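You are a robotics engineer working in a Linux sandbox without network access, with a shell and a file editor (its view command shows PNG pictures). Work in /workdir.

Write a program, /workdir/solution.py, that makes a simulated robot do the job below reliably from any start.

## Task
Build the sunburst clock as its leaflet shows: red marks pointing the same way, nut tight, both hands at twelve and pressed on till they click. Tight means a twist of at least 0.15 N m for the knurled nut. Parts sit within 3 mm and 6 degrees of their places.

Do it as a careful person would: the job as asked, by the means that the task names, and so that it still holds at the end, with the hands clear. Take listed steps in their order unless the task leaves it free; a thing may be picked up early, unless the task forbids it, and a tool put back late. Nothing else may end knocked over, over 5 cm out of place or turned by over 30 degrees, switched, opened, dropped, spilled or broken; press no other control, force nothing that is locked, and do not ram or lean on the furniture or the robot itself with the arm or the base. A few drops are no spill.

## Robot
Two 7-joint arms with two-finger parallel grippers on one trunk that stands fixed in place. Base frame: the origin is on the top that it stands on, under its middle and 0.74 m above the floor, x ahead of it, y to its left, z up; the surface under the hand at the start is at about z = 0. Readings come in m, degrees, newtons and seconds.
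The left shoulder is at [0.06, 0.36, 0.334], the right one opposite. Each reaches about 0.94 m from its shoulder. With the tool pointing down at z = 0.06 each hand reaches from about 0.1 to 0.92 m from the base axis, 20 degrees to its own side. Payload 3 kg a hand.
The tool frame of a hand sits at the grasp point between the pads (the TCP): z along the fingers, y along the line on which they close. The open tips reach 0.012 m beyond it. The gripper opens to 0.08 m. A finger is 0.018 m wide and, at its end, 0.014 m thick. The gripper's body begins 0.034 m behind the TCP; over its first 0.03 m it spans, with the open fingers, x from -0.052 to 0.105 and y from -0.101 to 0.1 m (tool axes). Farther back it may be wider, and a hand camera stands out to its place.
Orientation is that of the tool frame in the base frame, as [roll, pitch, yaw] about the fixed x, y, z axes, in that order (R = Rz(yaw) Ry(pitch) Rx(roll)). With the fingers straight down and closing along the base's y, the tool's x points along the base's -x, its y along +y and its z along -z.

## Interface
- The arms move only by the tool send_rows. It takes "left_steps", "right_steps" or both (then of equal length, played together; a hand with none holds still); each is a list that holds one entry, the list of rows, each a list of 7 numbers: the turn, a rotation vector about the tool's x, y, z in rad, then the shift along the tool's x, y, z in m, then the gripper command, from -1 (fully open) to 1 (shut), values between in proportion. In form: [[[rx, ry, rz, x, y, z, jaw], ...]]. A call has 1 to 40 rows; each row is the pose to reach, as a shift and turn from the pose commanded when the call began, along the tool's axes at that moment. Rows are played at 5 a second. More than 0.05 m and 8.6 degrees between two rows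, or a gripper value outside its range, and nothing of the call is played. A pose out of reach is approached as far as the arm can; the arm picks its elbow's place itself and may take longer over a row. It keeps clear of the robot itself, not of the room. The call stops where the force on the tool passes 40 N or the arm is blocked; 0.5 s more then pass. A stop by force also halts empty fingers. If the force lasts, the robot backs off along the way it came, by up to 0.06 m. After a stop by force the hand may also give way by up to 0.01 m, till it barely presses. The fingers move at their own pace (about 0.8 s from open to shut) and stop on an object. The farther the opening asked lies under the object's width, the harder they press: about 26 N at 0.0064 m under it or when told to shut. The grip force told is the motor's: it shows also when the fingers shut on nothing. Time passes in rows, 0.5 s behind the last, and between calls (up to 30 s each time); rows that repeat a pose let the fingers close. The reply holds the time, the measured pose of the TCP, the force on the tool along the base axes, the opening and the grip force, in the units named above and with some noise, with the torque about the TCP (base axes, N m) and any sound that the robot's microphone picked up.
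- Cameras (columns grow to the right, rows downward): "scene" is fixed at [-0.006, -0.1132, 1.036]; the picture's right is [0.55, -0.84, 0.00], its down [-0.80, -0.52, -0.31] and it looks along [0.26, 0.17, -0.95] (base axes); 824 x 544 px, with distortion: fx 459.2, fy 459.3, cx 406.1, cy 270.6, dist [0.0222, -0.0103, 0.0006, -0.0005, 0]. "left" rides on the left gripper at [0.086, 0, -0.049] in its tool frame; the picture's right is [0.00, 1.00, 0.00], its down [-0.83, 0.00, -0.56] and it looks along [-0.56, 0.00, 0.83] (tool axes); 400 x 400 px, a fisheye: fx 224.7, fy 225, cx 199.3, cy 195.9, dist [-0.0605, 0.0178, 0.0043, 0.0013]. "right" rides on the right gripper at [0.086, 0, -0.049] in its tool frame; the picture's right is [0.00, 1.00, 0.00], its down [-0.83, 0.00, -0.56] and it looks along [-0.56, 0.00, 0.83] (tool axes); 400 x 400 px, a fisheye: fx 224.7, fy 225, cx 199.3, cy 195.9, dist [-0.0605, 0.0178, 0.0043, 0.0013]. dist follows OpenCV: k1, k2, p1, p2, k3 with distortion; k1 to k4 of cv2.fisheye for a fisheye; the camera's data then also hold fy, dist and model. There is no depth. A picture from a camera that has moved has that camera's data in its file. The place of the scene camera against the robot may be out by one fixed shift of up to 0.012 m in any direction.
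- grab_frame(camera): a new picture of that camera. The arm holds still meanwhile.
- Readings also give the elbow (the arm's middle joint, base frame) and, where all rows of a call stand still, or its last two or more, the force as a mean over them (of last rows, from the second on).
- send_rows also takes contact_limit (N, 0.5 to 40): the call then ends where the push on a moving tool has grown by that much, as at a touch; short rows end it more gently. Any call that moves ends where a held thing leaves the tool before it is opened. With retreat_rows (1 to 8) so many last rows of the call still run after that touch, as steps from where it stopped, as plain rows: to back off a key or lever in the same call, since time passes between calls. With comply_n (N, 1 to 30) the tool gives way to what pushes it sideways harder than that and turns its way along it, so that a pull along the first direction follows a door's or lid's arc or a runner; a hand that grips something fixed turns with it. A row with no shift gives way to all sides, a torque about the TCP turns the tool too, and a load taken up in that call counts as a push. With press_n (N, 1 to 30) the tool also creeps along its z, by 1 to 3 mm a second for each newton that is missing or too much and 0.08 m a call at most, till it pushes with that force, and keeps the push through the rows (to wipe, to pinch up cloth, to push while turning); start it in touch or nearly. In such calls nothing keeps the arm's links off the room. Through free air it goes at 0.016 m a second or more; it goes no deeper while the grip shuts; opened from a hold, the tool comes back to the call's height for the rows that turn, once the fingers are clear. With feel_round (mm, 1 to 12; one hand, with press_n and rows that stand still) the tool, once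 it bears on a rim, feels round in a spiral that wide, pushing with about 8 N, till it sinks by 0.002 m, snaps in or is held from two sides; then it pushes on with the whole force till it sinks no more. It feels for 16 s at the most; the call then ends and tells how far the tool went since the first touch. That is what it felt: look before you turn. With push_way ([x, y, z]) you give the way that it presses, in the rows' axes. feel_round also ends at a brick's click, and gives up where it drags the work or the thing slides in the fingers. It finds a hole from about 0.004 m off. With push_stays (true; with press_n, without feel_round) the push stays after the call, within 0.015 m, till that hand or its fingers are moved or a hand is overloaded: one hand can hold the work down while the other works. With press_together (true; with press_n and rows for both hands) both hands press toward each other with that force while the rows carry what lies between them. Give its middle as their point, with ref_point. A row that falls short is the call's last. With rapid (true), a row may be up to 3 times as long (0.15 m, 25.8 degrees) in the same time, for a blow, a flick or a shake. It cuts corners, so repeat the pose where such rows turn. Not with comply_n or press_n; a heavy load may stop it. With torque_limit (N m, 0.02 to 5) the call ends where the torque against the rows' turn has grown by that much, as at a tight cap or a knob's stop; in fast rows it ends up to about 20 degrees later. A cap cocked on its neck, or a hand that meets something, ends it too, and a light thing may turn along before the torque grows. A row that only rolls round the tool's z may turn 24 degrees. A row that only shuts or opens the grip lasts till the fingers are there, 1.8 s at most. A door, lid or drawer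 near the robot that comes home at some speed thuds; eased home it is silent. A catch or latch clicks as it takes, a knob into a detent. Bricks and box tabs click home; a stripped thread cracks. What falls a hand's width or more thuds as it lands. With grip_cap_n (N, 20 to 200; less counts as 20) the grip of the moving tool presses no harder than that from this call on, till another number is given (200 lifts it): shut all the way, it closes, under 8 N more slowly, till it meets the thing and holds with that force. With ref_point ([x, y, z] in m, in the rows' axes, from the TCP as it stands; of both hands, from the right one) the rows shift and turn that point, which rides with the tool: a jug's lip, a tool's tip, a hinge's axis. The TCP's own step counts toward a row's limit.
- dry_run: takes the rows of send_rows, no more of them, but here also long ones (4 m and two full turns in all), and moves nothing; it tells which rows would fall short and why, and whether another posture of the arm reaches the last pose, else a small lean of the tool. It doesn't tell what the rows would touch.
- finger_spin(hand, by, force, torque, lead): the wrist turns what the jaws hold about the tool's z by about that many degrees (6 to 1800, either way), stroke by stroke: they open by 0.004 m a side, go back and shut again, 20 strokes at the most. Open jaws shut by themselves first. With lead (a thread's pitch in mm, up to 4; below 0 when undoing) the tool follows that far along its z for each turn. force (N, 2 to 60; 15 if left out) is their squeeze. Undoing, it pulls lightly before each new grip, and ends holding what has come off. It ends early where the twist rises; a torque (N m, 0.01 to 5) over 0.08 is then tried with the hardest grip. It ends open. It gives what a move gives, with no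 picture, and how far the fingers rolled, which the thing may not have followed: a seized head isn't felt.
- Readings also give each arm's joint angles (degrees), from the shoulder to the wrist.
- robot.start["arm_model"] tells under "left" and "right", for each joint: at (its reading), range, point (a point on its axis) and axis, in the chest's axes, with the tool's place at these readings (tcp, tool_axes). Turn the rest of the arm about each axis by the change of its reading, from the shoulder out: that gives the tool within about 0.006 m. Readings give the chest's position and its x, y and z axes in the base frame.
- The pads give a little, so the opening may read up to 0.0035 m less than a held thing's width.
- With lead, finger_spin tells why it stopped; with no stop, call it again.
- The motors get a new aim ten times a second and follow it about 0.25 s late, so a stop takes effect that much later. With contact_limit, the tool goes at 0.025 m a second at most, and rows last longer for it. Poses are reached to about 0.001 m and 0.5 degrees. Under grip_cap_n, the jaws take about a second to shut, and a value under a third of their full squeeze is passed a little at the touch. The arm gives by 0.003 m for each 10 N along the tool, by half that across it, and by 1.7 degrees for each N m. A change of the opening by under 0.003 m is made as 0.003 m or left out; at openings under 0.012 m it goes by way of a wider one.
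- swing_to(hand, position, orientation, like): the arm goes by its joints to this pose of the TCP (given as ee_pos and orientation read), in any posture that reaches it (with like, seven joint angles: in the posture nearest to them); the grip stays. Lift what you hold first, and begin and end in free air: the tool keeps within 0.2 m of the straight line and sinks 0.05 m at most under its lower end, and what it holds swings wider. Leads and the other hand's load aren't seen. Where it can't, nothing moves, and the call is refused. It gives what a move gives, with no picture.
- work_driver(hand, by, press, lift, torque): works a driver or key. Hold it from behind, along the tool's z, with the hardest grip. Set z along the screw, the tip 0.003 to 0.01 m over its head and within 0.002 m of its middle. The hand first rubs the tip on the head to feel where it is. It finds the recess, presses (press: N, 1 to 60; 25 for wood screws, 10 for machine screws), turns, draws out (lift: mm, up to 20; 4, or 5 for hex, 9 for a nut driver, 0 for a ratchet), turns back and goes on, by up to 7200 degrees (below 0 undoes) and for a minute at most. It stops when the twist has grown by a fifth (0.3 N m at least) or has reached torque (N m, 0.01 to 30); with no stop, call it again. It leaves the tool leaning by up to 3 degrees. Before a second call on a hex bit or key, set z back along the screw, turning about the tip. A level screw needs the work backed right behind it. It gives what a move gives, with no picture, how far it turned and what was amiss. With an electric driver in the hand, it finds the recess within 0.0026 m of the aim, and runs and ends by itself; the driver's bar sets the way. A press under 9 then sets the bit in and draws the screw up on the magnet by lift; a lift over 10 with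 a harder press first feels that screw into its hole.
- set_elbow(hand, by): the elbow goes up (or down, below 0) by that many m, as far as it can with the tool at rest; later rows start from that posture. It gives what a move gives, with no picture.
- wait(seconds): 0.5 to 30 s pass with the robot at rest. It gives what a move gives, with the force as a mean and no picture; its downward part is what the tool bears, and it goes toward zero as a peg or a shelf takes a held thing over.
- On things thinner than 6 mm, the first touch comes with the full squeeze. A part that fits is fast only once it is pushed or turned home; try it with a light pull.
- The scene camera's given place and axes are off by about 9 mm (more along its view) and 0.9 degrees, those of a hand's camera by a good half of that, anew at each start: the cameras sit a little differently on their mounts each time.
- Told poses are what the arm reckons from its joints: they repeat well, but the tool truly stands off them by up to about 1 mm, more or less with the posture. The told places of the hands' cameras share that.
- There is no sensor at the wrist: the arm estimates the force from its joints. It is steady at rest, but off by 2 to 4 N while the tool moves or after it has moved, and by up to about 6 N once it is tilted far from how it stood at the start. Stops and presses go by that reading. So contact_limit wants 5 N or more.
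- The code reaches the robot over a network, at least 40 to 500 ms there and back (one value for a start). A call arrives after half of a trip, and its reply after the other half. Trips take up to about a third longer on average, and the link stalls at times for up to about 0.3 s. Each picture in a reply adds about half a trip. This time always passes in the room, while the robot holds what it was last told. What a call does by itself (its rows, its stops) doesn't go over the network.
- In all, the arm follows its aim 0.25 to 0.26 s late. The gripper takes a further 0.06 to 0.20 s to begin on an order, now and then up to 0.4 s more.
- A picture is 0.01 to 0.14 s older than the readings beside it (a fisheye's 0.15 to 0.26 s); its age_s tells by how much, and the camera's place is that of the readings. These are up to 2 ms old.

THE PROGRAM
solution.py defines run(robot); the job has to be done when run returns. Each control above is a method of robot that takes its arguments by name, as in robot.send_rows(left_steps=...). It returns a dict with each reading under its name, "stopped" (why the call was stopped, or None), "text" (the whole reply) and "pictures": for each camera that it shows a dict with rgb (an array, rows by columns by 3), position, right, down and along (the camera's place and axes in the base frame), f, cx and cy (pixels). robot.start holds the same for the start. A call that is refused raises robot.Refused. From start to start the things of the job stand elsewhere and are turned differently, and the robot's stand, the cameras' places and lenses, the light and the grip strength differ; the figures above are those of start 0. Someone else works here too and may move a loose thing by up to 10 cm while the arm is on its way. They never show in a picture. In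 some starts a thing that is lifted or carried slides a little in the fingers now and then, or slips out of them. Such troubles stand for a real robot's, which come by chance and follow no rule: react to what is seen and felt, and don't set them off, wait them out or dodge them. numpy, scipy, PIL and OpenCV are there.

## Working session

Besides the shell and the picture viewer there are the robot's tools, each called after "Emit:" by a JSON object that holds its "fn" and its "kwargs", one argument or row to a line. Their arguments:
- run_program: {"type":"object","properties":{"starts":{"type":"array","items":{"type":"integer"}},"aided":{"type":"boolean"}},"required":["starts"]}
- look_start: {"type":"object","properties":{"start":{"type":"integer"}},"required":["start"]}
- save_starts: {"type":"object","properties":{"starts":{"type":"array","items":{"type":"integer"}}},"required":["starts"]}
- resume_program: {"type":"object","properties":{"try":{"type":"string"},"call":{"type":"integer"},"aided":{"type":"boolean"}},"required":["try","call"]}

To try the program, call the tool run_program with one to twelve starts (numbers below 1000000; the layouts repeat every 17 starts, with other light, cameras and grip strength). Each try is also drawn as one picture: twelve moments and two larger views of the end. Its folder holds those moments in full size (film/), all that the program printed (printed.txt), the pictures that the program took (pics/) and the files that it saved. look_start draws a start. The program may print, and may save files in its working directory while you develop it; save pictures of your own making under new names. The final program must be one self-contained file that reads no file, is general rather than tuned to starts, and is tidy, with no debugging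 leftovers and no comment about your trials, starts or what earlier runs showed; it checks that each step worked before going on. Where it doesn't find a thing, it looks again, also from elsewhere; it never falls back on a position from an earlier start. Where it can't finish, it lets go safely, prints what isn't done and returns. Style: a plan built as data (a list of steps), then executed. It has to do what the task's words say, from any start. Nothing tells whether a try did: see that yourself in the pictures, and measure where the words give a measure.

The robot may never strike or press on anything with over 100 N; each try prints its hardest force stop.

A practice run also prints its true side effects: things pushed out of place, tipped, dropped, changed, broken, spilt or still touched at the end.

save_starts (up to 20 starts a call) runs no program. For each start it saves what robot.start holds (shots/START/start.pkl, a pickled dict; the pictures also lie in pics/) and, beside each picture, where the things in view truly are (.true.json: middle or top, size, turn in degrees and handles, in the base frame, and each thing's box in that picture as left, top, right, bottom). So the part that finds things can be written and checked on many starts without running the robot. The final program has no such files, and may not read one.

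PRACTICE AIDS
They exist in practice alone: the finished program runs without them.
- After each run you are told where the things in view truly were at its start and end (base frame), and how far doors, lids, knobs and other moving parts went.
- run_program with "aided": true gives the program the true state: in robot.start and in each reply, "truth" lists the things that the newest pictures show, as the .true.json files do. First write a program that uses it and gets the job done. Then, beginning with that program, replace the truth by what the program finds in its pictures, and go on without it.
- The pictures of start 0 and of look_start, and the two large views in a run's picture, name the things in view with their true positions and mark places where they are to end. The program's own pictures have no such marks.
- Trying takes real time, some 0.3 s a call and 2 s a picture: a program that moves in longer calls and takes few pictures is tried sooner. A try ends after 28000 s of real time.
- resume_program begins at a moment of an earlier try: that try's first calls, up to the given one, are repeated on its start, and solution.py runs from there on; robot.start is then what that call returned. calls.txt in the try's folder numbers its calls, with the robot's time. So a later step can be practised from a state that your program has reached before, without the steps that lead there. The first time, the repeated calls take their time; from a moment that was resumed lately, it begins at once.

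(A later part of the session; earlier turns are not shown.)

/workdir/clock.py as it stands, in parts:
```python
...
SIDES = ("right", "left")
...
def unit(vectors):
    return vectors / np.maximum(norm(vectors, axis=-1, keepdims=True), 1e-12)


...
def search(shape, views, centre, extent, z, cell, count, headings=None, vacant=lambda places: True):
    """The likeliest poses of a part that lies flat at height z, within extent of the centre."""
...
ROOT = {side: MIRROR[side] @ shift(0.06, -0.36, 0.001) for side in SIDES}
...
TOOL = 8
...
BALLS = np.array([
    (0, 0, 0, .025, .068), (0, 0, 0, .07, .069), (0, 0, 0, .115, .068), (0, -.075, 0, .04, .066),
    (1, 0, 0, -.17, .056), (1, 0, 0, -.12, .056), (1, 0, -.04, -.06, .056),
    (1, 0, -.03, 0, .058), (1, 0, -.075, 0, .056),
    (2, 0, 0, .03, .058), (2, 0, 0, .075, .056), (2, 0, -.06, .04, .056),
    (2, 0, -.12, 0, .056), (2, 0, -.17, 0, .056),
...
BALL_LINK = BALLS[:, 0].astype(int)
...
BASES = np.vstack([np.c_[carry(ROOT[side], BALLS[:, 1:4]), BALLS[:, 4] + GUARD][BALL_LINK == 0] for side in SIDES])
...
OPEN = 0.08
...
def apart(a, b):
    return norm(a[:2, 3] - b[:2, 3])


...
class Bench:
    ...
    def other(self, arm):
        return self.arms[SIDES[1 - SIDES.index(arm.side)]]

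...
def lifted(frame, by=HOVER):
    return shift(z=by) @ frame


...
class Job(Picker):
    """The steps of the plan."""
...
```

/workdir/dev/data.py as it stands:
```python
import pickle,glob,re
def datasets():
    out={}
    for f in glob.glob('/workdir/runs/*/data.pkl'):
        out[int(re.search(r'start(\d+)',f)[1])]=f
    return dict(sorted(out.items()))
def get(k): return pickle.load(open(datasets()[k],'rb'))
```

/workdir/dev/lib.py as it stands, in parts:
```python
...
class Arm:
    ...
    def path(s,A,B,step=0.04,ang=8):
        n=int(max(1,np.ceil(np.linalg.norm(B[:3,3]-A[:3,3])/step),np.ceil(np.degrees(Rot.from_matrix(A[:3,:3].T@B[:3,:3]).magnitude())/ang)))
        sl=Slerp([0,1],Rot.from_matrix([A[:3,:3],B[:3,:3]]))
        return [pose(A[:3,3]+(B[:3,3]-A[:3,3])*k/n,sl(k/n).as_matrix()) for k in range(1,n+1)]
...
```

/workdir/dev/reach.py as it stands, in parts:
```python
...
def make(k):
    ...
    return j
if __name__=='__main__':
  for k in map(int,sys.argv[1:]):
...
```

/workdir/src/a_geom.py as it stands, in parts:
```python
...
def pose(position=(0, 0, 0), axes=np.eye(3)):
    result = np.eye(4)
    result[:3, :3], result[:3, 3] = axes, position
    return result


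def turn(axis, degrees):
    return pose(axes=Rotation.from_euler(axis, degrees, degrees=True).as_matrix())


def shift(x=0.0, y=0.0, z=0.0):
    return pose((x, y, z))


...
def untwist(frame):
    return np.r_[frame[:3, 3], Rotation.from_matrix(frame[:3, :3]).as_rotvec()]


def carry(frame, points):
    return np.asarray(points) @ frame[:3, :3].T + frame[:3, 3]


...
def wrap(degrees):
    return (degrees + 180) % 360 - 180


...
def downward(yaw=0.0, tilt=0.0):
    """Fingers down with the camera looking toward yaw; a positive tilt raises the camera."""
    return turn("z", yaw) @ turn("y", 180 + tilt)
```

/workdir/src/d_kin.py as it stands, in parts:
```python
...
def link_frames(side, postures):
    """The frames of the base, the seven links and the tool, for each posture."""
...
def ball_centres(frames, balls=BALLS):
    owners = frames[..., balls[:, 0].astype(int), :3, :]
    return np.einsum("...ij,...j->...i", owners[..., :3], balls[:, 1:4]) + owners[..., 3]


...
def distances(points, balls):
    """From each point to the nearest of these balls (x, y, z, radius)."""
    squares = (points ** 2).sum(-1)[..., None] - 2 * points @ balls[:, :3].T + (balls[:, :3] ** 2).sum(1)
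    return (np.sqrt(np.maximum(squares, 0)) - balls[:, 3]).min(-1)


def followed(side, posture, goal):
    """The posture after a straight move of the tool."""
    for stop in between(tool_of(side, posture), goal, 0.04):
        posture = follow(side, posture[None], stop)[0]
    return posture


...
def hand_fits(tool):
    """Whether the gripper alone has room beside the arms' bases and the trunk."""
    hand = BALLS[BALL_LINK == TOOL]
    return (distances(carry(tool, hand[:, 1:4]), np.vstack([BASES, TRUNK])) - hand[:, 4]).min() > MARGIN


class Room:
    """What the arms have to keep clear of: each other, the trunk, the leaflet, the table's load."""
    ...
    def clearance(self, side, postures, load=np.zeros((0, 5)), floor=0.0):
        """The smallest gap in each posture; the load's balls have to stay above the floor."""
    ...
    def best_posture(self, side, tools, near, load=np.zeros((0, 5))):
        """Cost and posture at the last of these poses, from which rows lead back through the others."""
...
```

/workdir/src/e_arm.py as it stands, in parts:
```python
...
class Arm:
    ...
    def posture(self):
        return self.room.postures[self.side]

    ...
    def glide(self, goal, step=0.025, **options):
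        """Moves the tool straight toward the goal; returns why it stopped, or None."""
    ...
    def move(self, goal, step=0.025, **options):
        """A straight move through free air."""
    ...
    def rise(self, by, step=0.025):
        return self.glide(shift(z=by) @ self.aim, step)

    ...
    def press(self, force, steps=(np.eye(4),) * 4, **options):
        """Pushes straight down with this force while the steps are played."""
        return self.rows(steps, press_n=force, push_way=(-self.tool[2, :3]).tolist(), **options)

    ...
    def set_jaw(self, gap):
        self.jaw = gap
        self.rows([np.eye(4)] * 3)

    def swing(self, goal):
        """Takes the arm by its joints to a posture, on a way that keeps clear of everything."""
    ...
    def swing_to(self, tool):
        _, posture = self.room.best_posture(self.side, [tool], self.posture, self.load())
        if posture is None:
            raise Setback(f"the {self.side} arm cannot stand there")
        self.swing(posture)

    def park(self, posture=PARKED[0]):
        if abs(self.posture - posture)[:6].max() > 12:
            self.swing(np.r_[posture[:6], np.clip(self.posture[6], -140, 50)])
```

```bash
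cd /workdir; cat > dev/probe5.py <<'EOF'
from probe import *
import time
def dry(robot,arm,stops):
    rows=[[*map(float,untwist(inv(arm.aim)@s)[[3,4,5,0,1,2]]),float(1-2*arm.jaw/OPEN)] for s in stops]
    return robot.dry_run(**{arm.side+'_steps':[rows]})
def run(robot,seed=0,T=420):
    job=Job(robot); job.room.leaflet=shift(.56,0); rng=np.random.default_rng(int(robot.start['right_ee_pos'][0]*1e4))
    for a in job.arms.values(): a.rise(.03)
    out=[]; t0=time.time(); shown=0
    for side in SIDES:
      arm=job.arms[side]; job.other(arm).park(); t0=time.time()
      while time.time()-t0<T:
        base=SIDES[rng.integers(2)]; m=1 if base=='right' else -1
        az=rng.uniform(-30,115); yaw=rng.choice([rng.uniform(-180,180),rng.normal(0,35),rng.normal(180,35)]); tilt=rng.uniform(-20,10) if abs(wrap(yaw))>100 and rng.random()<.8 else rng.uniform(0,60)
        def P(r,z,az,yaw,tilt): return shift(*ROOT[base][:2,3])@turn('z',m*az)@shift(r,0,z)@downward(yaw,tilt)
        R=BALLS[BALL_LINK==TOOL]
        def limit(az,yaw,tilt,z): return next((r for r in np.arange(.07,.3,.005) if hand_fits(P(r,z,az,yaw,tilt))),.3)
        r0=max(limit(az,yaw,tilt,.02),.125)
        c,q=job.room.best_posture(side,[P(r0+.005,.03,az,yaw,tilt),P(r0+.05,.03,az,yaw,tilt),P(r0+.05,.09,az,yaw,tilt)],arm.posture)
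        if q is None or c>9: continue
        try: arm.swing(q)
        except Setback as e: print(e); continue
        for gap in rng.permutation([.012,.08,.035])[:2]:
            arm.set_jaw(gap)
            for k in range(7):
                a,y,t,z=az+rng.normal(0,6),yaw+rng.normal(0,10),tilt+rng.normal(0,5),rng.choice([.015,.015,.03,.05,.075])
                stops=[P(r,z,a,y,t) for r in r0+.05-np.arange(40)*.003]
                try: r=dry(robot,arm,stops)
                except robot.Refused as e: print(e); continue
                out.append(dict(side=side,base=base,gap=arm.gap,stops=stops,text=r['text'],q=arm.posture.copy(),other=job.other(arm).posture.copy(),par=(a,y,t,z,r0)))
                if shown<4: print(r['text']); shown+=1
        pickle.dump(out,open('guard.pkl','wb'))
    print(len(out))
EOF
cat > solution.py <<'EOF'
import sys; sys.path[:0]=['/workdir','/workdir/dev']
import probe5
def run(robot): probe5.run(robot,T=250)
EOF
```

```text
(no output)
```

Emit:
{"fn": "run_program", "kwargs": {
  "starts": [8,7]
}}

```text
start 8: the program ran to its end; ended at 378 s after 515 calls; force stops 0; side effects: none; picture: runs/025_start8/film.png
truly, at the start (base frame, m): clock back middle [0.358, 0.007, 0.028], turned -91.0 degrees; long brown ray middle [0.337, 0.254, 0.014], turned 86.0 degrees; long brown ray middle [0.43, 0.25, 0.014], turned 88.0 degrees; long brown ray middle [0.524, 0.247, 0.014], turned 90.0 degrees; short teal ray middle [0.383, 0.238, 0.014], turned 86.0 degrees; short teal ray middle [0.477, 0.235, 0.014], turned 88.0 degrees; short teal ray middle [0.571, 0.231, 0.014], turned 90.0 degrees; clock dial middle [0.466, -0.262, 0.007], turned -31.0 degrees; knurled nut middle [0.188, -0.175, 0.005], turned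 163.0 degrees; short hour hand middle [0.271, -0.18, 0.005], turned 144.0 degrees; long minute hand middle [0.383, -0.433, 0.005], turned 177.0 degrees; clock leaflet middle [0.667, -0.062, 0.133], turned -92.0 degrees; ray rest middle [0.451, 0.241, 0.005], turned -92.0 degrees; medium tree tier middle [0.445, 0.535, 0.031], turned -108.0 degrees; star middle [0.29, 0.4, 0.035], turned -90.0 degrees; yellow peg light middle [0.309, 0.447, 0.025], turned -150.0 degrees
truly, at the end (base frame, m): clock back middle [0.358, 0.007, 0.028], turned -91.0 degrees; long brown ray middle [0.337, 0.254, 0.014], turned 86.0 degrees; long brown ray middle [0.43, 0.25, 0.014], turned 88.0 degrees; long brown ray middle [0.524, 0.247, 0.014], turned 90.0 degrees; short teal ray middle [0.383, 0.238, 0.014], turned 86.0 degrees; short teal ray middle [0.477, 0.235, 0.014], turned 88.0 degrees; short teal ray middle [0.571, 0.231, 0.014], turned 90.0 degrees; clock dial middle [0.466, -0.262, 0.007], turned -31.0 degrees; knurled nut middle [0.188, -0.175, 0.005], turned 163.0 degrees; short hour hand middle [0.271, -0.18, 0.005], turned 144.0 degrees; long minute hand middle [0.383, -0.433, 0.005], turned 177.0 degrees; ray rest middle [0.451, 0.241, 0.005], turned -92.0 degrees; peg block middle [0.29, 0.475, 0.008], turned -90.0 degrees; medium tree tier middle [0.445, 0.535, 0.031], turned -108.0 degrees
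right hand would fall short: row 21, 22, 23, 24, 25, 26, 27, 28, 29, 30, 31, 32, 33, 34, 35, 36, 37, 38, 39, 40 (row 21: the arm would meet the robot's body; short by 0.006 m and 0.0 degrees; no clear posture reaches the last pose from here)
right hand would fall short: row 20, 21, 22, 23, 24, 25, 26, 27, 28, 29, 30, 31, 32, 33, 34, 35, 36, 37, 38, 39, 40 (row 20: the arm would meet the robot's body; short by 0.004 m and 0.0 degrees; no clear posture reaches the last pose from here)
right hand would fall short: row 1, 20, 21, 22, 23, 24, 25, 26, 27, 28, 29, 30, 31, 32, 33, 34, 35, 36, 37, 38, 39, 40 (row 1: the arm would meet the robot's body; short by 0.03 m and 4.0 degrees; no clear posture reaches the last pose from here)
right hand would fall short: row 19, 20, 21, 22, 23, 24, 25, 26, 27, 28, 29, 30, 31, 32, 33, 34, 35, 36, 37, 38, 39, 40 (row 19: the arm would meet the robot's body; short by 0.003 m and 0.0 degrees; no clear posture reaches the last pose from here)
the left arm found no free way
364

start 7: the program ran to its end; ended at 321 s after 509 calls; force stops 0; side effects: none; picture: runs/025_start7/film.png
truly, at the start (base frame, m): clock back middle [0.386, -0.025, 0.028], turned -87.0 degrees; long brown ray middle [0.324, 0.226, 0.014], turned 104.0 degrees; long brown ray middle [0.414, 0.252, 0.014], turned 106.0 degrees; long brown ray middle [0.504, 0.278, 0.014], turned 108.0 degrees; short teal ray middle [0.372, 0.226, 0.014], turned 104.0 degrees; short teal ray middle [0.463, 0.252, 0.014], turned 106.0 degrees; short teal ray middle [0.553, 0.278, 0.014], turned 108.0 degrees; clock dial middle [0.281, -0.414, 0.007], turned -122.0 degrees; knurled nut middle [0.212, -0.057, 0.005], turned 163.0 degrees; short hour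 hand middle [0.152, -0.151, 0.005], turned 2.0 degrees; long minute hand middle [0.315, -0.24, 0.005], turned 7.0 degrees; clock leaflet middle [0.655, -0.076, 0.133], turned -91.0 degrees; ray rest middle [0.436, 0.249, 0.005], turned -74.0 degrees; star middle [0.29, 0.4, 0.035], turned -90.0 degrees; yellow peg light middle [0.309, 0.447, 0.025], turned -150.0 degrees; red peg light middle [0.271, 0.447, 0.025], turned -150.0 degrees
truly, at the end (base frame, m): clock back middle [0.386, -0.025, 0.028], turned -87.0 degrees; long brown ray middle [0.324, 0.226, 0.014], turned 104.0 degrees; long brown ray middle [0.414, 0.252, 0.014], turned 106.0 degrees; long brown ray middle [0.504, 0.278, 0.014], turned 108.0 degrees; short teal ray middle [0.372, 0.226, 0.014], turned 104.0 degrees; short teal ray middle [0.463, 0.252, 0.014], turned 106.0 degrees; short teal ray middle [0.553, 0.278, 0.014], turned 108.0 degrees; clock dial middle [0.281, -0.414, 0.007], turned -122.0 degrees; knurled nut middle [0.212, -0.057, 0.005], turned 163.0 degrees; short hour hand middle [0.152, -0.151, 0.005], turned 2.0 degrees; long minute hand middle [0.315, -0.24, 0.005], turned 7.0 degrees
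right hand would fall short: row 22, 23, 24, 25, 26, 27, 28, 29, 30, 31, 32, 33, 34, 35, 36, 37, 38, 39, 40 (row 22: the arm would meet the robot's body; short by 0.006 m and 0.0 degrees; no clear posture reaches the last pose from here)
right hand would fall short: row 19, 20, 21, 22, 23, 24, 25, 26, 27, 28, 29, 30, 31, 32, 33, 34, 35, 36, 37, 38, 39, 40 (row 19: the arm would meet the robot's body; short by 0.005 m and 0.0 degrees; no clear posture reaches the last pose from here)
right hand would fall short: row 21, 22, 23, 24, 25, 26, 27, 28, 29, 30, 31, 32, 33, 34, 35, 36, 37, 38, 39, 40 (row 21: the arm would meet the robot's body; short by 0.004 m and 0.0 degrees; no clear posture reaches the last pose from here)
right hand would fall short: row 21, 22, 23, 24, 25, 26, 27, 28, 29, 30, 31, 32, 33, 34, 35, 36, 37, 38, 39, 40 (row 21: the arm would meet the robot's body; short by 0.006 m and 0.0 degrees; no clear posture reaches the last pose from here)
the left arm found no free way
350
```

```bash
cd /workdir/dev; cat > gd.py <<'EOF'
from pv import *
import re,glob
def load():
    D=[]
    for f in sorted(glob.glob('/workdir/runs/02[5-9]_*/guard.pkl')):
        for d in pickle.load(open(f,'rb')):
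            m=re.search(r'short: row ([\d, ]+) \(row (\d+): (.*?); short by ([\d.]+) m and ([\d.]+)',d['text'])
            if not m: d['row']=None; D.append(d); continue
            rows=[int(x) for x in m[1].split(',')]; k=40
            if 40 not in rows: d['row']=None; D.append(d); continue
            while k-1 in rows: k-=1
            d['row']=k; d['why']=m[3]; d['short']=float(m[4]) if int(m[2])==k else .0045; d['deg']=float(m[5]) if int(m[2])==k else 0
            D.append(d)
    return D
if __name__=='__main__':
    D=load(); import collections
    print(len(D),collections.Counter((d.get('why'),d['row'] is None,d['row']==1) for d in D))
    print(np.histogram([d['short'] for d in D if d['row']],bins=np.arange(0,.02,.001)))
    out=[]
    for d in D:
        if not d['row'] or d['row']<3 or d['short']>.009: continue
        T=d['stops'][d['row']-1]; u=unit(d['stops'][0][:3,3]-T[:3,3]); T=shift(*u*d['short'])@T
        q=followed(d['side'],d['q'],T)
        fr=link_frames(d['side'],q); c=ball_centres(fr); 
        base=BASES[:4] if d['base']=='right' else BASES[4:]
        g=distances(c,base)-BALLS[:,4]; hand=g[BALL_LINK==8]; rest=g[(BALL_LINK>=5)&(BALL_LINK<8)]
        fb=np.array([(0,w*(d['gap']/2+.008),z,r) for w in(1,-1) for z,r in((.002,.011),(-.02,.016))]); gf=distances(carry(T,fb[:,:3]),base)-fb[:,3]
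        room=Room(); room.postures={SIDES[1-SIDES.index(d['side'])]:d['other']}
        out.append((d['side']==d['base'],*d['par'][:3],d['par'][3]*1e3,d['gap']*1e3,apart(T,ROOT[d['base']])*1e3,hand.min()*1e3,hand.argmin(),gf.min()*1e3,rest.min()*1e3,room.clearance(d['side'],q[None])[0]*1e3))
    out=np.array(out); np.set_printoptions(precision=0,suppress=True,threshold=100000)
    print(len(out)); print(out[::9])
EOF
python3 gd.py
```

```text
714 Counter({("the arm would meet the robot's body", False, False): 656, ('the arm would meet the other arm', False, False): 21, ('joint 2, 4 at its end (1 is at the shoulder)', False, False): 10, ('joint 4 at its end (1 is at the shoulder)', False, False): 7, ("the arm would meet the robot's body", False, True): 6, ("the arm can't take that pose from this posture", False, False): 5, ("the arm can't take that pose from this posture", False, True): 3, ('joint 5, 6 at its end (1 is at the shoulder)', False, False): 2, ('joint 7 at its end (1 is at the shoulder)', False, False): 1, ('joint 5 at its end (1 is at the shoulder)', False, False): 1, ('joint 5, 7 at its end (1 is at the shoulder)', False, False): 1, ('joint 3 at its end (1 is at the shoulder)', False, False): 1})
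(array([  0,   0,   0, 144, 228, 199, 136,   0,   0,   0,   0,   1,   2,   0,   0,   0,   0,   0,   0]), array([0.  , 0.  , 0.  , 0.  , 0.  , 0.01, 0.01, 0.01, 0.01, 0.01, 0.01, 0.01, 0.01, 0.01, 0.01, 0.01, 0.02, 0.02, 0.02, 0.02]))
705
[[   1.  -17.  -16.   55.   75.   12.  118.   20.   11.    2.   87.   -7.]
 [   1.  -20.  -30.   64.   15.   35.  102.    3.   11.  -19.   68.  -12.]
 [   1.   40.  191.   -0.   75.   12.  160.   13.   10.   44.   44.    0.]
 [   1.   46.   12.   55.   50.   80.  121.   14.   11.   10.   88.   14.]
 [   1.   52.   15.   61.   30.   12.  120.   18.   11.    6.   94.    7.]
 [   1.   19.  127.   -1.   75.   12.  176.    1.    8.   51.   58.  -19.]
 [   1.   76.  161.  -11.   75.   80.  149.   17.   10.   30.   54.   14.]
 [   1.   89.  148.   -6.   30.   35.  150.    7.    8.   26.   26.    7.]
 [   1.   71.  -44.   36.   15.   35.  143.    1.   11.   16.   50.    1.]
 [   1.   72.  -55.   32.   15.   12.  159.    8.    0.   38.   44.    8.]
 [   0.   37.  -54.   53.   15.   80.  140.   11.    0.   -5.   60.    1.]
 [   1.  -19.  131.   -4.   30.   80.  160.   -8.    8.   15.   30.   -8.]
 [   1.  -31.  136.   -3.   15.   12.  149.  -14.    8.   26.   15.  -14.]
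 [   0.   68.  -33.   27.   15.   36.  163.    6.   11.   40.   66.    6.]
 [   1.   25.   31.   12.   30.   12.  180.    3.   11.   62.   66.   -5.]
 [   1.   30.   16.    4.   75.   36.  205.   13.   11.   86.   90.  -31.]
 [   0.   69.  -69.   22.   50.   80.  187.    8.    0.   31.   42.    8.]
 [   1.  -10.  -88.    0.   30.   36.  201.   -1.    1.   60.   20.   -1.]
 [   1.  -10.  -93.    6.   15.   12.  201.   -2.    0.   72.   16.   -2.]
 [   1.   25.  -76.    6.   75.   12.  203.    9.    0.   76.   84.    9.]
 [   0.   14.   16.   62.   15.   35.  108.    8.   11.   -7.   82.  -19.]
 [   0.   26.   27.   63.   50.   80.  134.   38.   11.    9.  100.   24.]
 [   1.   87.   12.   35.   15.   12.  154.    6.   11.   41.   89.    6.]
 [   0.   58.    2.   36.   15.   35.  153.    5.   11.   44.   80.    5.]
 [   0.   44.    4.   35.   15.   12.  155.    6.   11.   44.   83.    6.]
 [   1.   41.    3.    6.   15.   35.  206.    9.   11.   94.   79.    9.]
 [   1.   42.  -12.   12.   30.   12.  198.   10.   11.   85.   86.   10.]
 [   1.    4.   -2.   30.   15.   12.  163.    4.   11.   53.   82.  -10.]
 [   1.   19.  -32.   10.   30.   35.  179.    1.   11.   55.   62.  -16.]
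 [   1.   23.  -32.   13.   50.   12.  178.    5.   11.   59.   72.  -17.]
 [   1.    7.   38.   31.   75.   12.  154.   18.   11.   34.   69.   14.]
 [   1.   11.   32.   -0.   75.   80.  192.    7.   11.   57.   58.  -32.]
 [   1.   -2.   25.   10.   30.   35.  190.    6.   11.   69.   69.  -70.]
 [   1.   97.   48.   41.   30.   35.  139.    5.   11.   10.   50.    5.]
 [   0.   66.   27.   28.   15.   80.  166.    8.   11.   40.   78.    8.]
 [   0.   85.   28.   22.   75.   36.  138.  -13.   11.   16.   54.  -13.]
 [   0.   13.   74.   13.   15.   12.  199.    8.    8.   72.   31.    8.]
 [   0.   83.  -10.   36.   15.   12.  153.    6.   11.   41.   89.    6.]
 [   0.   84.   -1.   31.   75.   80.  126.  -12.   11.   22.   67.  -12.]
 [   1.   88.  147.   -5.   15.   35.  151.    5.    8.   26.   22.    5.]
 [   1.  -14.  158.  -10.   15.   12.  146.    9.   10.   30.   27.    9.]
 [   1.  -10.  154.    1.   15.   35.  156.    7.   10.   31.   13.    7.]
 [   1.   19.  123.    6.   15.   35.  191.    1.    8.   54.   42.    1.]
 [   1.  -32.  -69.   51.   15.   12.  158.    1.    0.   35.   48.    1.]
 [   1.  -27.  -51.   50.   15.   35.  123.   -1.   11.   -6.   47.   -1.]
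 [   1.   21. -171.  -14.   15.   12.  146.   13.   10.   34.   37.    7.]
 [   1.   72.  102.   -4.   15.   35.  204.    5.    8.   65.   65.    5.]
 [   1.   73.  112.  -13.   15.   12.  194.    8.    8.   68.   66.    8.]
 [   0.   44.  122.    4.   30.   35.  193.    3.    9.   56.   51.   -3.]
 [   0.   11.  143.  -11.   30.   35.  144.    0.    8.   19.   29.    0.]
 [   0.   17.  149.  -21.   15.   80.  139.   12.    8.   11.   40.    5.]
 [   0.   71.   13.   11.   50.   35.  198.   11.   11.   81.   89.   11.]
 [   0.   78.   15.   11.   15.   80.  197.    9.   11.   79.   80.    9.]
 [   1.   25.   45.   43.   75.   80.  153.   27.    8.   12.   92.   13.]
 [   1.   90.  187.  -11.   30.   80.  146.    9.   10.   33.   34.    9.]
 [   1.   88.  179.  -16.   15.   35.  141.   10.   10.   33.   37.   10.]
 [   1.   74.   46.   12.   15.   12.  160.   -3.   11.   38.   39.   -3.]
 [   1.  -40.  138.    4.   50.   80.  174.    3.    9.   29.   17.    3.]
 [   1.  -29.  149.    2.   30.   35.  161.    6.    9.   34.   11.    6.]
 [   1.  -18.  150.    0.   50.   12.  152.    3.    8.   29.   15.    3.]
 [   1.   81.  -24.   37.   15.   80.  152.    8.   11.   29.   87.    8.]
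 [   1.   82.  -27.   31.   30.   12.  160.    8.   11.   43.   82.    8.]
 [   1.    0. -142.   -8.   75.   80.  147.   -1.    0.   12.   44.   -1.]
 [   1.   14.  101.   23.   15.   80.  207.    1.    8.   44.   16.    1.]
 [   1.   12.   80.   22.   15.   12.  199.    6.    8.   72.   32.    6.]
 [   0.    5.   83.   -6.   75.   80.  224.   23.    8.   62.   56.  -22.]
 [   1.   58.   28.   34.   15.   12.  154.    5.   11.   37.   76.    5.]
 [   1.   45.   30.   37.   50.   35.  150.   13.   11.   29.   78.   13.]
 [   0.   80.  205.  -16.   15.   80.  144.   14.   10.   21.   37.    0.]
 [   0.   78.  211.  -16.   30.   36.  144.   13.    0.   22.   40.   11.]
 [   1.   64.  198.   12.   30.   12.  203.  -72.    0.   80.   -9.  -81.]
 [   1.   79.  114.   32.   15.   12.  216.    2.    9.   84.   13.    2.]
 [   1.   80.  114.   31.   50.   80.  216.    3.    9.   52.   19.    3.]
 [   0.   37.  -28.   29.   50.   35.  163.   11.   11.   43.   86.    5.]
 [   0.   28.  -12.   41.   15.   12.  146.    7.   11.   33.   90.   -9.]
 [   0.   29.   -3.   31.   15.   35.  162.    5.   11.   52.   81.    5.]
 [   1.   59.  235.  -14.   15.   35.  173.    5.    0.   41.   53.    5.]
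 [   1.   45.  210.   -9.   15.   35.  151.   11.    0.   28.   29.   11.]
 [   1.   50.  216.   -4.   15.   80.  153.    0.    0.   17.   20.    0.]]
```

```bash
cd /workdir/dev; cat > gfit.py <<'EOF'
from gd import *
from scipy.optimize import least_squares
D=load(); S=[]
for d in D:
    if not d['row'] or d['row']<3 or d['short']>.009 or 'body' not in d['why'] and 'other arm' not in d['why']: continue
    T=d['stops'][d['row']-1]; u=unit(d['stops'][0][:3,3]-T[:3,3]); T=shift(*u*d['short'])@T
    q=followed(d['side'],d['q'],T); fr=link_frames(d['side'],q); c=ball_centres(fr)
    base=BASES[:4] if d['base']=='right' else BASES[4:]
    g=distances(c,base)-BALLS[:,4]
    if g[(BALL_LINK>=5)&(BALL_LINK<8)].min()<.015: continue
    qb=q if d['side']==d['base'] else d['other']; fb=link_frames(d['base'],qb)
    S.append(dict(T=T,gap=d['gap'],fb=fb,own=d['side']==d['base'],par=d['par'],why=d['why'],side=d['side'],base=d['base']))
pickle.dump(S,open('/tmp/S.pkl','wb'))
T=np.array([s['T'] for s in S]); gap=np.array([s['gap'] for s in S]); F=np.array([s['fb'] for s in S])
print(len(S))
def model(x,detail=False):
    B=x[:4*NB].reshape(-1,4)*MM; H=x[4*NB:4*NB+4*NH].reshape(-1,4)*MM; G=x[4*NB+4*NH:].reshape(-1,3)*MM
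    bc=np.einsum('nij,kj->nki',F[:,0,:3,:3],B[:,:3])+F[:,0,None,:3,3]
    loc=np.concatenate([np.broadcast_to(H[:,:3],(len(T),NH,3))]+[np.stack([0*gap,w*(gap/2+g[0]),0*gap+g[1]],1)[:,None] for g in G for w in(1,-1)],1)
    r=np.r_[H[:,3],np.repeat(G[:,2],2)]
    hc=np.einsum('nij,nkj->nki',T[:,:3,:3],loc)+T[:,None,:3,3]
    d=(norm(hc[:,:,None]-bc[:,None],axis=3)-r[:,None]-B[:,3]).reshape(len(T),-1)
    return (d.min(1)*1e3,d.argmin(1)//NB,d.argmin(1)%NB) if detail else d.min(1)*1e3
B0=np.array([(0,0,25,99),(0,0,70,100),(0,0,115,99),(-75,0,40,97)],float); NB=len(B0)
H0=np.array([(0,y,z,29) for y in(-74,0,74) for z in(-63,-85)]+[(-28,0,-70,24),(78,0,-75,30)],float); NH=len(H0)
G0=np.array([(10,-22,18),(8,0,8)],float)
x0=np.r_[B0.ravel(),H0.ravel(),G0.ravel()]
x=x0
for sc in(6,3,1.5):
    x=least_squares(lambda x:np.r_[model(x),(x-x0)*.08],x,loss='cauchy',f_scale=sc).x
e,h,b=model(x,True)
np.set_printoptions(precision=1,suppress=True,threshold=100000)
print(np.percentile(e,[2,10,25,50,75,90,98]))
print(np.c_[x[:4*NB].reshape(-1,4),np.bincount(b,minlength=NB)]); print(np.c_[x[4*NB:4*NB+4*NH].reshape(-1,4),np.bincount(h)[:NH]]); print(x[4*NB+4*NH:].reshape(-1,3),np.bincount(h)[NH:])
for i in np.flatnonzero(abs(e)>6)[::2]: print(S[i]['own'],S[i]['side'][0],np.array(S[i]['par'][:4])*[1,1,1,1e3],round(gap[i]*1e3),round(apart(T[i],F[i,0])*1e3),round(e[i],1),h[i],b[i],S[i]['why'][-9:])
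EOF
python3 gfit.py
```

```text
649
[-10.   -2.5  -1.3  -0.    1.1   2.3   5.6]
[[-10.5   1.9  27.3  91.1   1. ]
 [  5.7   6.5  73.4  96.6 277. ]
 [  6.3   6.8 126.7  96.1 369. ]
 [-72.    1.2  40.2  98.6   2. ]]
[[ -0.  -83.  -43.3  20.7  68. ]
 [ -3.5 -80.5 -92.5  21.2   9. ]
 [ -0.   -0.  -63.   29.    0. ]
 [ -0.    0.  -85.   29.    0. ]
 [  0.3  83.3 -46.4  21.2  99. ]
 [  1.1  78.5 -79.6  24.7  47. ]
 [-16.1  -0.3 -58.9  40.1 124. ]
 [ 90.4   0.5 -70.3  20.6 256. ]]
[[ 10.  -22.   18.1]
 [  5.6  -3.3  19.2]] [ 0  0 27 19]
True r [ 32.2 215.5   8.3  15. ] 12 186 12.7 1 2 ot's body
False l [35.9 37.  65.7 15. ] 35 109 -7.9 10 1 ot's body
False l [48.4 -1.9 39.8 75. ] 12 120 -12.0 7 2 other arm
True l [ 5.6  9.  34.5 75. ] 80 132 -10.0 7 2 ot's body
True l [ 3.2 -1.3 42.2 75. ] 12 117 -7.7 7 2 ot's body
False l [77.   4.6 27.8 75. ] 36 134 -22.4 7 2 other arm
False l [84.2 -1.4 31.  75. ] 80 126 -22.1 7 2 other arm
True r [ 88.8 147.7   6.3  75. ] 80 190 27.4 5 2 ot's body
True r [ 11.2 132.9  12.   50. ] 80 205 17.0 5 2 ot's body
True r [10.7 39.  41.9 50. ] 12 140 6.1 7 2 ot's body
False l [ 5.4 83.3 -6.  75. ] 80 224 16.6 4 2 other arm
False l [ 63.6 197.8  -4.5  75. ] 36 165 9.1 6 2 other arm
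False l [ 34.  -40.6  18.4  75. ] 80 142 -13.7 7 2 ot's body
False l [30.1 -0.8 30.7 75. ] 35 126 -24.0 7 2 other arm
```

```bash
cd /workdir; cat > dev/probe6.py <<'EOF'
from probe import *
def run(robot):
    job=Job(robot); job.room.leaflet=shift(.56,0)
    for a in job.arms.values(): a.rise(.03)
    arm=job.arms['right']; job.other(arm).park(); arm.set_jaw(.025)
    for P,yaw,tilts in(((.30,-.52),180,(0,30,45,50,55,60,65,70,75)),((.30,-.52),0,(-10,-20,-25,-30,-35))):
        arm.swing_to(shift(*P,.09)@downward(yaw,tilts[0]))
        for tilt in tilts:
            try:
                T=shift(*P,0)@downward(yaw,tilt)
                arm.move(lifted(T,.08)); arm.glide(lifted(T,.045),.005,contact_limit=6)
                st=arm.glide(lifted(T,.005),.001,contact_limit=6); arm.press(4)
                s,c=np.sin(np.radians(tilt)),np.cos(np.radians(tilt))
                print(tilt,st,'z',round(arm.tool[2,3]*1e3,1),'tips would be',round(12*c+9*abs(s),1),arm.force,arm.reply['right_ft_torque'],arm.posture)
                arm.rise(.05)
            except Setback as e: print(tilt,e)
        arm.move(shift(*P,.1)@downward(yaw,0))
EOF
cat > solution.py <<'EOF'
import sys; sys.path[:0]=['/workdir','/workdir/dev']
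import probe6
def run(robot): probe6.run(robot)
EOF
```

```text
(no output)
```

Emit:
{"fn": "run_program", "kwargs": {
  "starts": [4]
}}

```text
start 4: the program crashed; ended at 11 s after 7 calls; force stops 0; side effects: none; picture: runs/026_start4/film.png
truly, at the start (base frame, m): clock back middle [0.301, -0.004, 0.028], turned 174.0 degrees; long brown ray middle [0.239, 0.26, 0.014], turned 79.0 degrees; long brown ray middle [0.331, 0.246, 0.014], turned 81.0 degrees; long brown ray middle [0.423, 0.232, 0.014], turned 83.0 degrees; short teal ray middle [0.282, 0.239, 0.014], turned 79.0 degrees; short teal ray middle [0.375, 0.225, 0.014], turned 81.0 degrees; short teal ray middle [0.468, 0.211, 0.014], turned 83.0 degrees; clock dial middle [0.382, -0.277, 0.007], turned -78.0 degrees; knurled nut middle [0.09, -0.115, 0.005], turned 69.0 degrees; short hour hand middle [0.033, -0.252, 0.005], turned 112.0 degrees; long minute hand middle [0.271, -0.383, 0.005], turned -70.0 degrees; clock leaflet middle [0.568, -0.084, 0.133], turned -90.0 degrees; ray rest middle [0.35, 0.234, 0.005], turned -99.0 degrees; medium tree tier middle [0.345, 0.535, 0.031], turned -108.0 degrees; star middle [0.19, 0.4, 0.035], turned -90.0 degrees; yellow peg light middle [0.209, 0.447, 0.025], turned -150.0 degrees
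truly, at the end (base frame, m): clock back middle [0.301, -0.004, 0.028], turned 174.0 degrees; long brown ray middle [0.239, 0.26, 0.014], turned 79.0 degrees; long brown ray middle [0.331, 0.246, 0.014], turned 81.0 degrees; long brown ray middle [0.423, 0.232, 0.014], turned 83.0 degrees; short teal ray middle [0.282, 0.239, 0.014], turned 79.0 degrees; short teal ray middle [0.375, 0.225, 0.014], turned 81.0 degrees; short teal ray middle [0.468, 0.211, 0.014], turned 83.0 degrees; clock dial middle [0.382, -0.277, 0.007], turned -78.0 degrees; knurled nut middle [0.09, -0.115, 0.005], turned 69.0 degrees; short hour hand middle [0.033, -0.252, 0.005], turned 112.0 degrees; long minute hand middle [0.271, -0.383, 0.005], turned -70.0 degrees; clock leaflet middle [0.568, -0.084, 0.133], turned -90.0 degrees; tree leaflet middle [0.574, 0.68, 0.133], turned -90.0 degrees; tree base middle [0.235, 0.7, 0.026], turned -90.0 degrees; small tree tier middle [0.39, 0.81, 0.03], turned -70.0 degrees; medium tree tier middle [0.345, 0.535, 0.031], turned -108.0 degrees
Traceback (most recent call last):
  File "solution.py", line 3, in run
    def run(robot): probe6.run(robot)
                    ~~~~~~~~~~^^^^^^^
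  File "/workdir/dev/probe6.py", line 7, in run
    arm.swing_to(shift(*P,.09)@downward(yaw,tilts[0]))
    ~~~~~~~~~~~~^^^^^^^^^^^^^^^^^^^^^^^^^^^^^^^^^^^^^^
  File "/workdir/clock.py", line 879, in swing_to
    self.swing(posture)
    ~~~~~~~~~~^^^^^^^^^
  File "/workdir/clock.py", line 861, in swing
    self.hop(posture)
    ~~~~~~~~^^^^^^^^^
  File "/workdir/clock.py", line 873, in hop
    raise Setback(f"the {self.side} arm was stopped ({reply['stopped']})")
clock.Setback: the right arm was stopped (stopped (right hand): the arm was blocked; the commanded pose is now the measured one)
```

View /workdir/runs/026_start4/film.png

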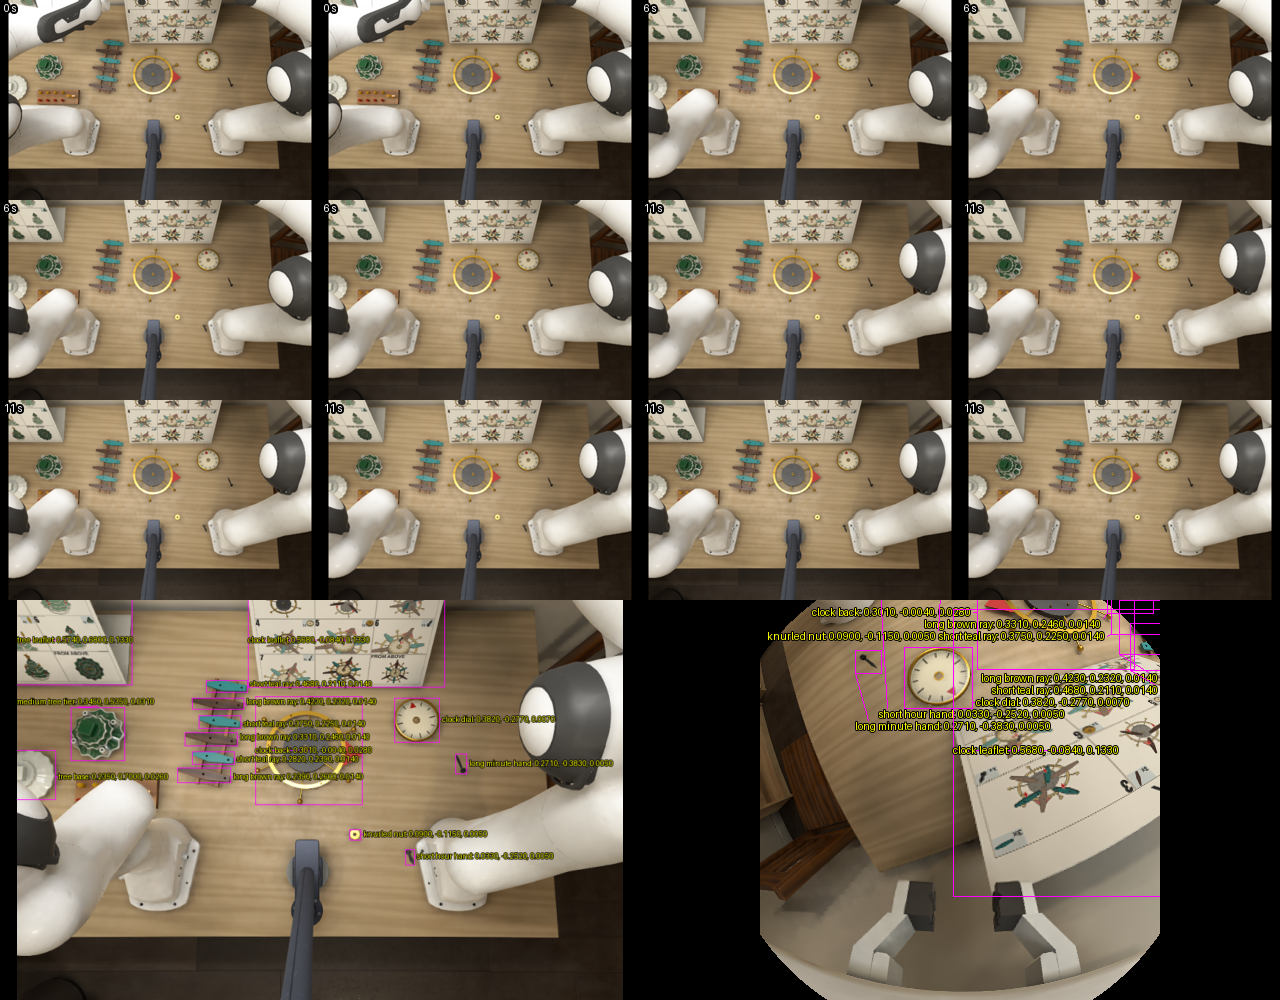

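```bash
cd /workdir; cut -c1-400 runs/026_start4/calls.txt; ls runs/026_start4/film
```

```text
1 1.0 s send_rows
2 2.0 s send_rows
3 3.6 s swing_to
4 5.9 s swing_to
5 7.5 s send_rows
6 9.0 s swing_to
7 10.9 s swing_to
00_0s.png
01_0s.png
02_6s.png
03_6s.png
04_6s.png
05_6s.png
06_11s.png
07_11s.png
08_11s.png
09_11s.png
10_11s.png
11_11s.png
```

```bash
cd /workdir/dev; cat > /tmp/x.py <<'EOF'
import sys; sys.path.insert(0,'/workdir/dev')
from reach import *
for k in range(17):
    j=make(k); G=np.dstack(np.meshgrid(np.arange(.28,.45,.01),np.arange(-.48,-.1,.01))).reshape(-1,2)
    d=np.min([norm(G-t.pose[:2,3],axis=1)-(.06 if t.shape is DIAL else .03) for t in j.loose]+[norm(G-j.back[:2,3],axis=1)-.145],0)
    print(k,G[d.argmax()],d.max().round(3),j.room.leaflet[:2,3])
EOF
python3 /tmp/x.py
```

```text
0 [ 0.44 -0.24] 0.135 [ 0.42 -0.07]
1 [ 0.35 -0.48] 0.284 [0.52 0.1 ]
2 [ 0.37 -0.48] 0.187 [ 0.58 -0.01]
3 [ 0.44 -0.48] 0.233 [0.58 0.04]
4 [ 0.44 -0.48] 0.151 [ 0.47 -0.08]
5 [ 0.29 -0.48] 0.21 [0.56 0.08]
6 [ 0.44 -0.48] 0.197 [0.56 0.05]
7 [ 0.44 -0.28] 0.094 [ 0.56 -0.07]
8 [ 0.28 -0.31] 0.111 [ 0.57 -0.06]
9 [ 0.44 -0.48] 0.255 [0.51 0.  ]
10 [ 0.44 -0.48] 0.216 [0.58 0.04]
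11 [ 0.28 -0.48] 0.194 [ 0.52 -0.04]
12 [ 0.44 -0.47] 0.1 [ 0.52 -0.32]
13 [ 0.44 -0.48] 0.164 [ 0.57 -0.12]
14 [ 0.43 -0.48] 0.184 [ 0.54 -0.2 ]
15 [ 0.4  -0.48] 0.153 [ 0.52 -0.05]
16 [ 0.4  -0.48] 0.096 [ 0.58 -0.11]
```

```bash
cd /workdir; sed -i 's/job.room.leaflet=shift(.56,0)/job.room.leaflet=shift(.52,.1)/; s/((.30,-.52),180,/((.30,-.40),180,/; s/((.30,-.52),0,/((.38,-.42),0,/' dev/probe6.py
```

```text
(no output)
```

Emit:
{"fn": "run_program", "kwargs": {
  "starts": [1]
}}

```text
start 1: the program ran to its end; ended at 123 s after 69 calls; force stops 0; side effects: none; picture: runs/027_start1/film.png
truly, at the start (base frame, m): clock back middle [0.351, 0.135, 0.028], turned -98.0 degrees; long brown ray middle [0.247, 0.404, 0.014], turned 97.0 degrees; long brown ray middle [0.339, 0.419, 0.014], turned 99.0 degrees; long brown ray middle [0.431, 0.434, 0.014], turned 101.0 degrees; short teal ray middle [0.295, 0.398, 0.014], turned 97.0 degrees; short teal ray middle [0.388, 0.413, 0.014], turned 99.0 degrees; short teal ray middle [0.48, 0.428, 0.014], turned 101.0 degrees; clock dial middle [0.409, -0.141, 0.007], turned -68.0 degrees; knurled nut middle [0.284, -0.172, 0.005], turned -100.0 degrees; short hour hand middle [0.234, -0.076, 0.005], turned 9.0 degrees; long minute hand middle [0.079, -0.2, 0.005], turned 18.0 degrees; ray rest middle [0.361, 0.413, 0.005], turned -81.0 degrees; star middle [0.24, 0.55, 0.035], turned -90.0 degrees; clock leaflet middle [0.615, 0.105, 0.133], turned -90.0 degrees; yellow peg light middle [0.259, 0.597, 0.025], turned -150.0 degrees; yellow peg light middle [0.259, 0.633, 0.025], turned 170.0 degrees
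truly, at the end (base frame, m): clock back middle [0.351, 0.135, 0.028], turned -98.0 degrees; long brown ray middle [0.247, 0.404, 0.014], turned 97.0 degrees; long brown ray middle [0.339, 0.419, 0.014], turned 99.0 degrees; long brown ray middle [0.431, 0.434, 0.014], turned 101.0 degrees; short teal ray middle [0.295, 0.398, 0.014], turned 97.0 degrees; short teal ray middle [0.388, 0.413, 0.014], turned 99.0 degrees; short teal ray middle [0.48, 0.428, 0.014], turned 101.0 degrees; clock dial middle [0.409, -0.141, 0.007], turned -68.0 degrees; knurled nut middle [0.284, -0.172, 0.005], turned -100.0 degrees; long minute hand middle [0.079, -0.2, 0.005], turned 18.0 degrees; yellow peg light middle [0.259, 0.669, 0.025], turned 130.0 degrees; yellow peg light middle [0.259, 0.705, 0.025], turned 90.0 degrees; yellow peg light middle [0.259, 0.633, 0.025], turned 170.0 degrees; medium tree tier middle [0.395, 0.685, 0.031], turned -108.0 degrees; red peg light middle [0.221, 0.669, 0.025], turned 130.0 degrees; red peg light middle [0.221, 0.705, 0.025], turned 90.0 degrees
0 stopped in row 36 (right hand): the force on the tool changed by as much as was asked; the commanded pose now lies on the row's line, as far along as the tool got z 12.2 tips would be 12.0 [-0.2 -0.3  3.7] [0.07, -0.14, -0.11] [ -16.3   21.3   -8.7  156.5 -127.9   -4.   -76.1]
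30 the right arm did not get there (out of reach)
45 the right arm did not get there (out of reach)
50 the right arm did not get there (out of reach)
55 the right arm did not get there (out of reach)
60 the right arm did not get there (out of reach)
65 the right arm did not get there (out of reach)
70 the right arm did not get there (out of reach)
75 the right arm did not get there (out of reach)
-10 stopped in row 35 (right hand): the force on the tool changed by as much as was asked; the commanded pose now lies on the row's line, as far along as the tool got z 13.6 tips would be 13.4 [-0.1  1.3  4.2] [-0.02, 0.07, -0.15] [  30.2   24.1  -24.3  152.5  118.5    9.2 -109.4]
-20 stopped in row 34 (right hand): the force on the tool changed by as much as was asked; the commanded pose now lies on the row's line, as far along as the tool got z 15.0 tips would be 14.4 [ 0.4 -1.1  4.6] [0.1, 0.22, -0.05] [  36.4   24.   -33.9  154.   142.8   17.8 -135.1]
-25 stopped in row 33 (right hand): the force on the tool changed by as much as was asked; the commanded pose now lies on the row's line, as far along as the tool got z 15.0 tips would be 14.7 [ 1.8 -0.2  4.3] [0.24, 0.21, -0.04] [  39.4   23.9  -38.1  156.2  150.1   23.8 -142.8]
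-30 stopped in row 33 (right hand): the force on the tool changed by as much as was asked; the commanded pose now lies on the row's line, as far along as the tool got z 15.1 tips would be 14.9 [-0.4  0.4  4.7] [0.16, 0.01, -0.19] [  41.7   24.   -41.2  158.5  155.9   29.9 -148. ]
-35 stopped in row 33 (right hand): the force on the tool changed by as much as was asked; the commanded pose now lies on the row's line, as far along as the tool got z 15.2 tips would be 15.0 [-0.5 -1.1  4.4] [0.24, 0.05, 0.11] [  43.6   24.5  -43.4  161.1  159.9   36.8 -152. ]
```

```bash
cd /workdir; cat > dev/probe6.py <<'EOF'
from probe import *
def run(robot):
    job=Job(robot); job.room.leaflet=shift(.52,.1)
    for a in job.arms.values(): a.rise(.03)
    arm=job.arms['right']; job.other(arm).park(); arm.set_jaw(.025)
    for P,yaw,tilts in(((.56,-.45),170,(30,45,50,55,60,65,70,75)),((.38,-.42),0,(-40,-45))):
        for tilt in tilts:
            try:
                T=shift(*P,0)@downward(yaw,tilt)
                if tilt in(30,-40): arm.swing_to(lifted(T,.09))
                arm.move(lifted(T,.08)); arm.glide(lifted(T,.055),.005,contact_limit=6)
                st=arm.glide(lifted(T,.016),.001,contact_limit=6) or arm.glide(lifted(T,.005),.001,contact_limit=6); arm.press(4)
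                s,c=np.sin(np.radians(tilt)),np.cos(np.radians(tilt))
                print(tilt,'z',round(arm.tool[2,3]*1e3,1),'tips would be',round(12*c+9*abs(s),1),arm.force,arm.reply['right_ft_torque'],arm.posture)
                arm.rise(.05)
            except Setback as e: print(tilt,e)
        arm.rise(.05)
EOF
```

```text
(no output)
```

Emit:
{"fn": "run_program", "kwargs": {
  "starts": [1]
}}

```text
start 1: the program ran to its end; ended at 75 s after 50 calls; force stops 0; side effects: none; picture: runs/028_start1/film.png
truly, at the start (base frame, m): clock back middle [0.351, 0.135, 0.028], turned -98.0 degrees; long brown ray middle [0.247, 0.404, 0.014], turned 97.0 degrees; long brown ray middle [0.339, 0.419, 0.014], turned 99.0 degrees; long brown ray middle [0.431, 0.434, 0.014], turned 101.0 degrees; short teal ray middle [0.295, 0.398, 0.014], turned 97.0 degrees; short teal ray middle [0.388, 0.413, 0.014], turned 99.0 degrees; short teal ray middle [0.48, 0.428, 0.014], turned 101.0 degrees; clock dial middle [0.409, -0.141, 0.007], turned -68.0 degrees; knurled nut middle [0.284, -0.172, 0.005], turned -100.0 degrees; short hour hand middle [0.234, -0.076, 0.005], turned 9.0 degrees; long minute hand middle [0.079, -0.2, 0.005], turned 18.0 degrees; ray rest middle [0.361, 0.413, 0.005], turned -81.0 degrees; star middle [0.24, 0.55, 0.035], turned -90.0 degrees; clock leaflet middle [0.615, 0.105, 0.133], turned -90.0 degrees; yellow peg light middle [0.259, 0.597, 0.025], turned -150.0 degrees; yellow peg light middle [0.259, 0.633, 0.025], turned 170.0 degrees
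truly, at the end (base frame, m): clock back middle [0.351, 0.135, 0.028], turned -98.0 degrees; long brown ray middle [0.247, 0.404, 0.014], turned 97.0 degrees; long brown ray middle [0.339, 0.419, 0.014], turned 99.0 degrees; long brown ray middle [0.431, 0.434, 0.014], turned 101.0 degrees; short teal ray middle [0.295, 0.398, 0.014], turned 97.0 degrees; short teal ray middle [0.388, 0.413, 0.014], turned 99.0 degrees; short teal ray middle [0.48, 0.428, 0.014], turned 101.0 degrees; clock dial middle [0.409, -0.141, 0.007], turned -68.0 degrees; knurled nut middle [0.284, -0.172, 0.005], turned -100.0 degrees; short hour hand middle [0.234, -0.076, 0.005], turned 9.0 degrees; long minute hand middle [0.079, -0.2, 0.005], turned 18.0 degrees; yellow peg light middle [0.259, 0.669, 0.025], turned 130.0 degrees; yellow peg light middle [0.259, 0.705, 0.025], turned 90.0 degrees; yellow peg light middle [0.259, 0.633, 0.025], turned 170.0 degrees; medium tree tier middle [0.395, 0.685, 0.031], turned -108.0 degrees; red peg light middle [0.221, 0.669, 0.025], turned 130.0 degrees
30 z 15.3 tips would be 14.9 [0.5 0.2 3.7] [0.11, 0.24, -0.19] [  -1.5   37.7  -10.7  144.2  -10.7  -32.1 -167.5]
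45 the right arm did not get there (out of reach)
50 the right arm did not get there (out of reach)
55 the right arm did not get there (out of reach)
60 the right arm did not get there (out of reach)
65 the right arm did not get there (out of reach)
70 the right arm did not get there (out of reach)
75 the right arm did not get there (out of reach)
-40 z 22.5 tips would be 15.0 [1.  0.  4.6] [0.08, 0.48, -0.21] [  23.7   17.6  -30.3  163.   163.7   39.2 -165.7]
-45 z 32.4 tips would be 14.8 [0.2 0.5 2.8] [0.21, 0.36, -0.18] [  34.7   17.9  -40.7  166.3  163.9   46.9 -163.7]
```

```bash
cd /workdir; sed -i 's/in(((.56,-.45),170,(30,45,50,55,60,65,70,75)),((.38,-.42),0,(-40,-45))):/in(((.30,-.40),-10,(45,50,55,60,65,70,75)),):/; s/if tilt in(30,-40)/if tilt==45/' dev/probe6.py
```

```text
(no output)
```

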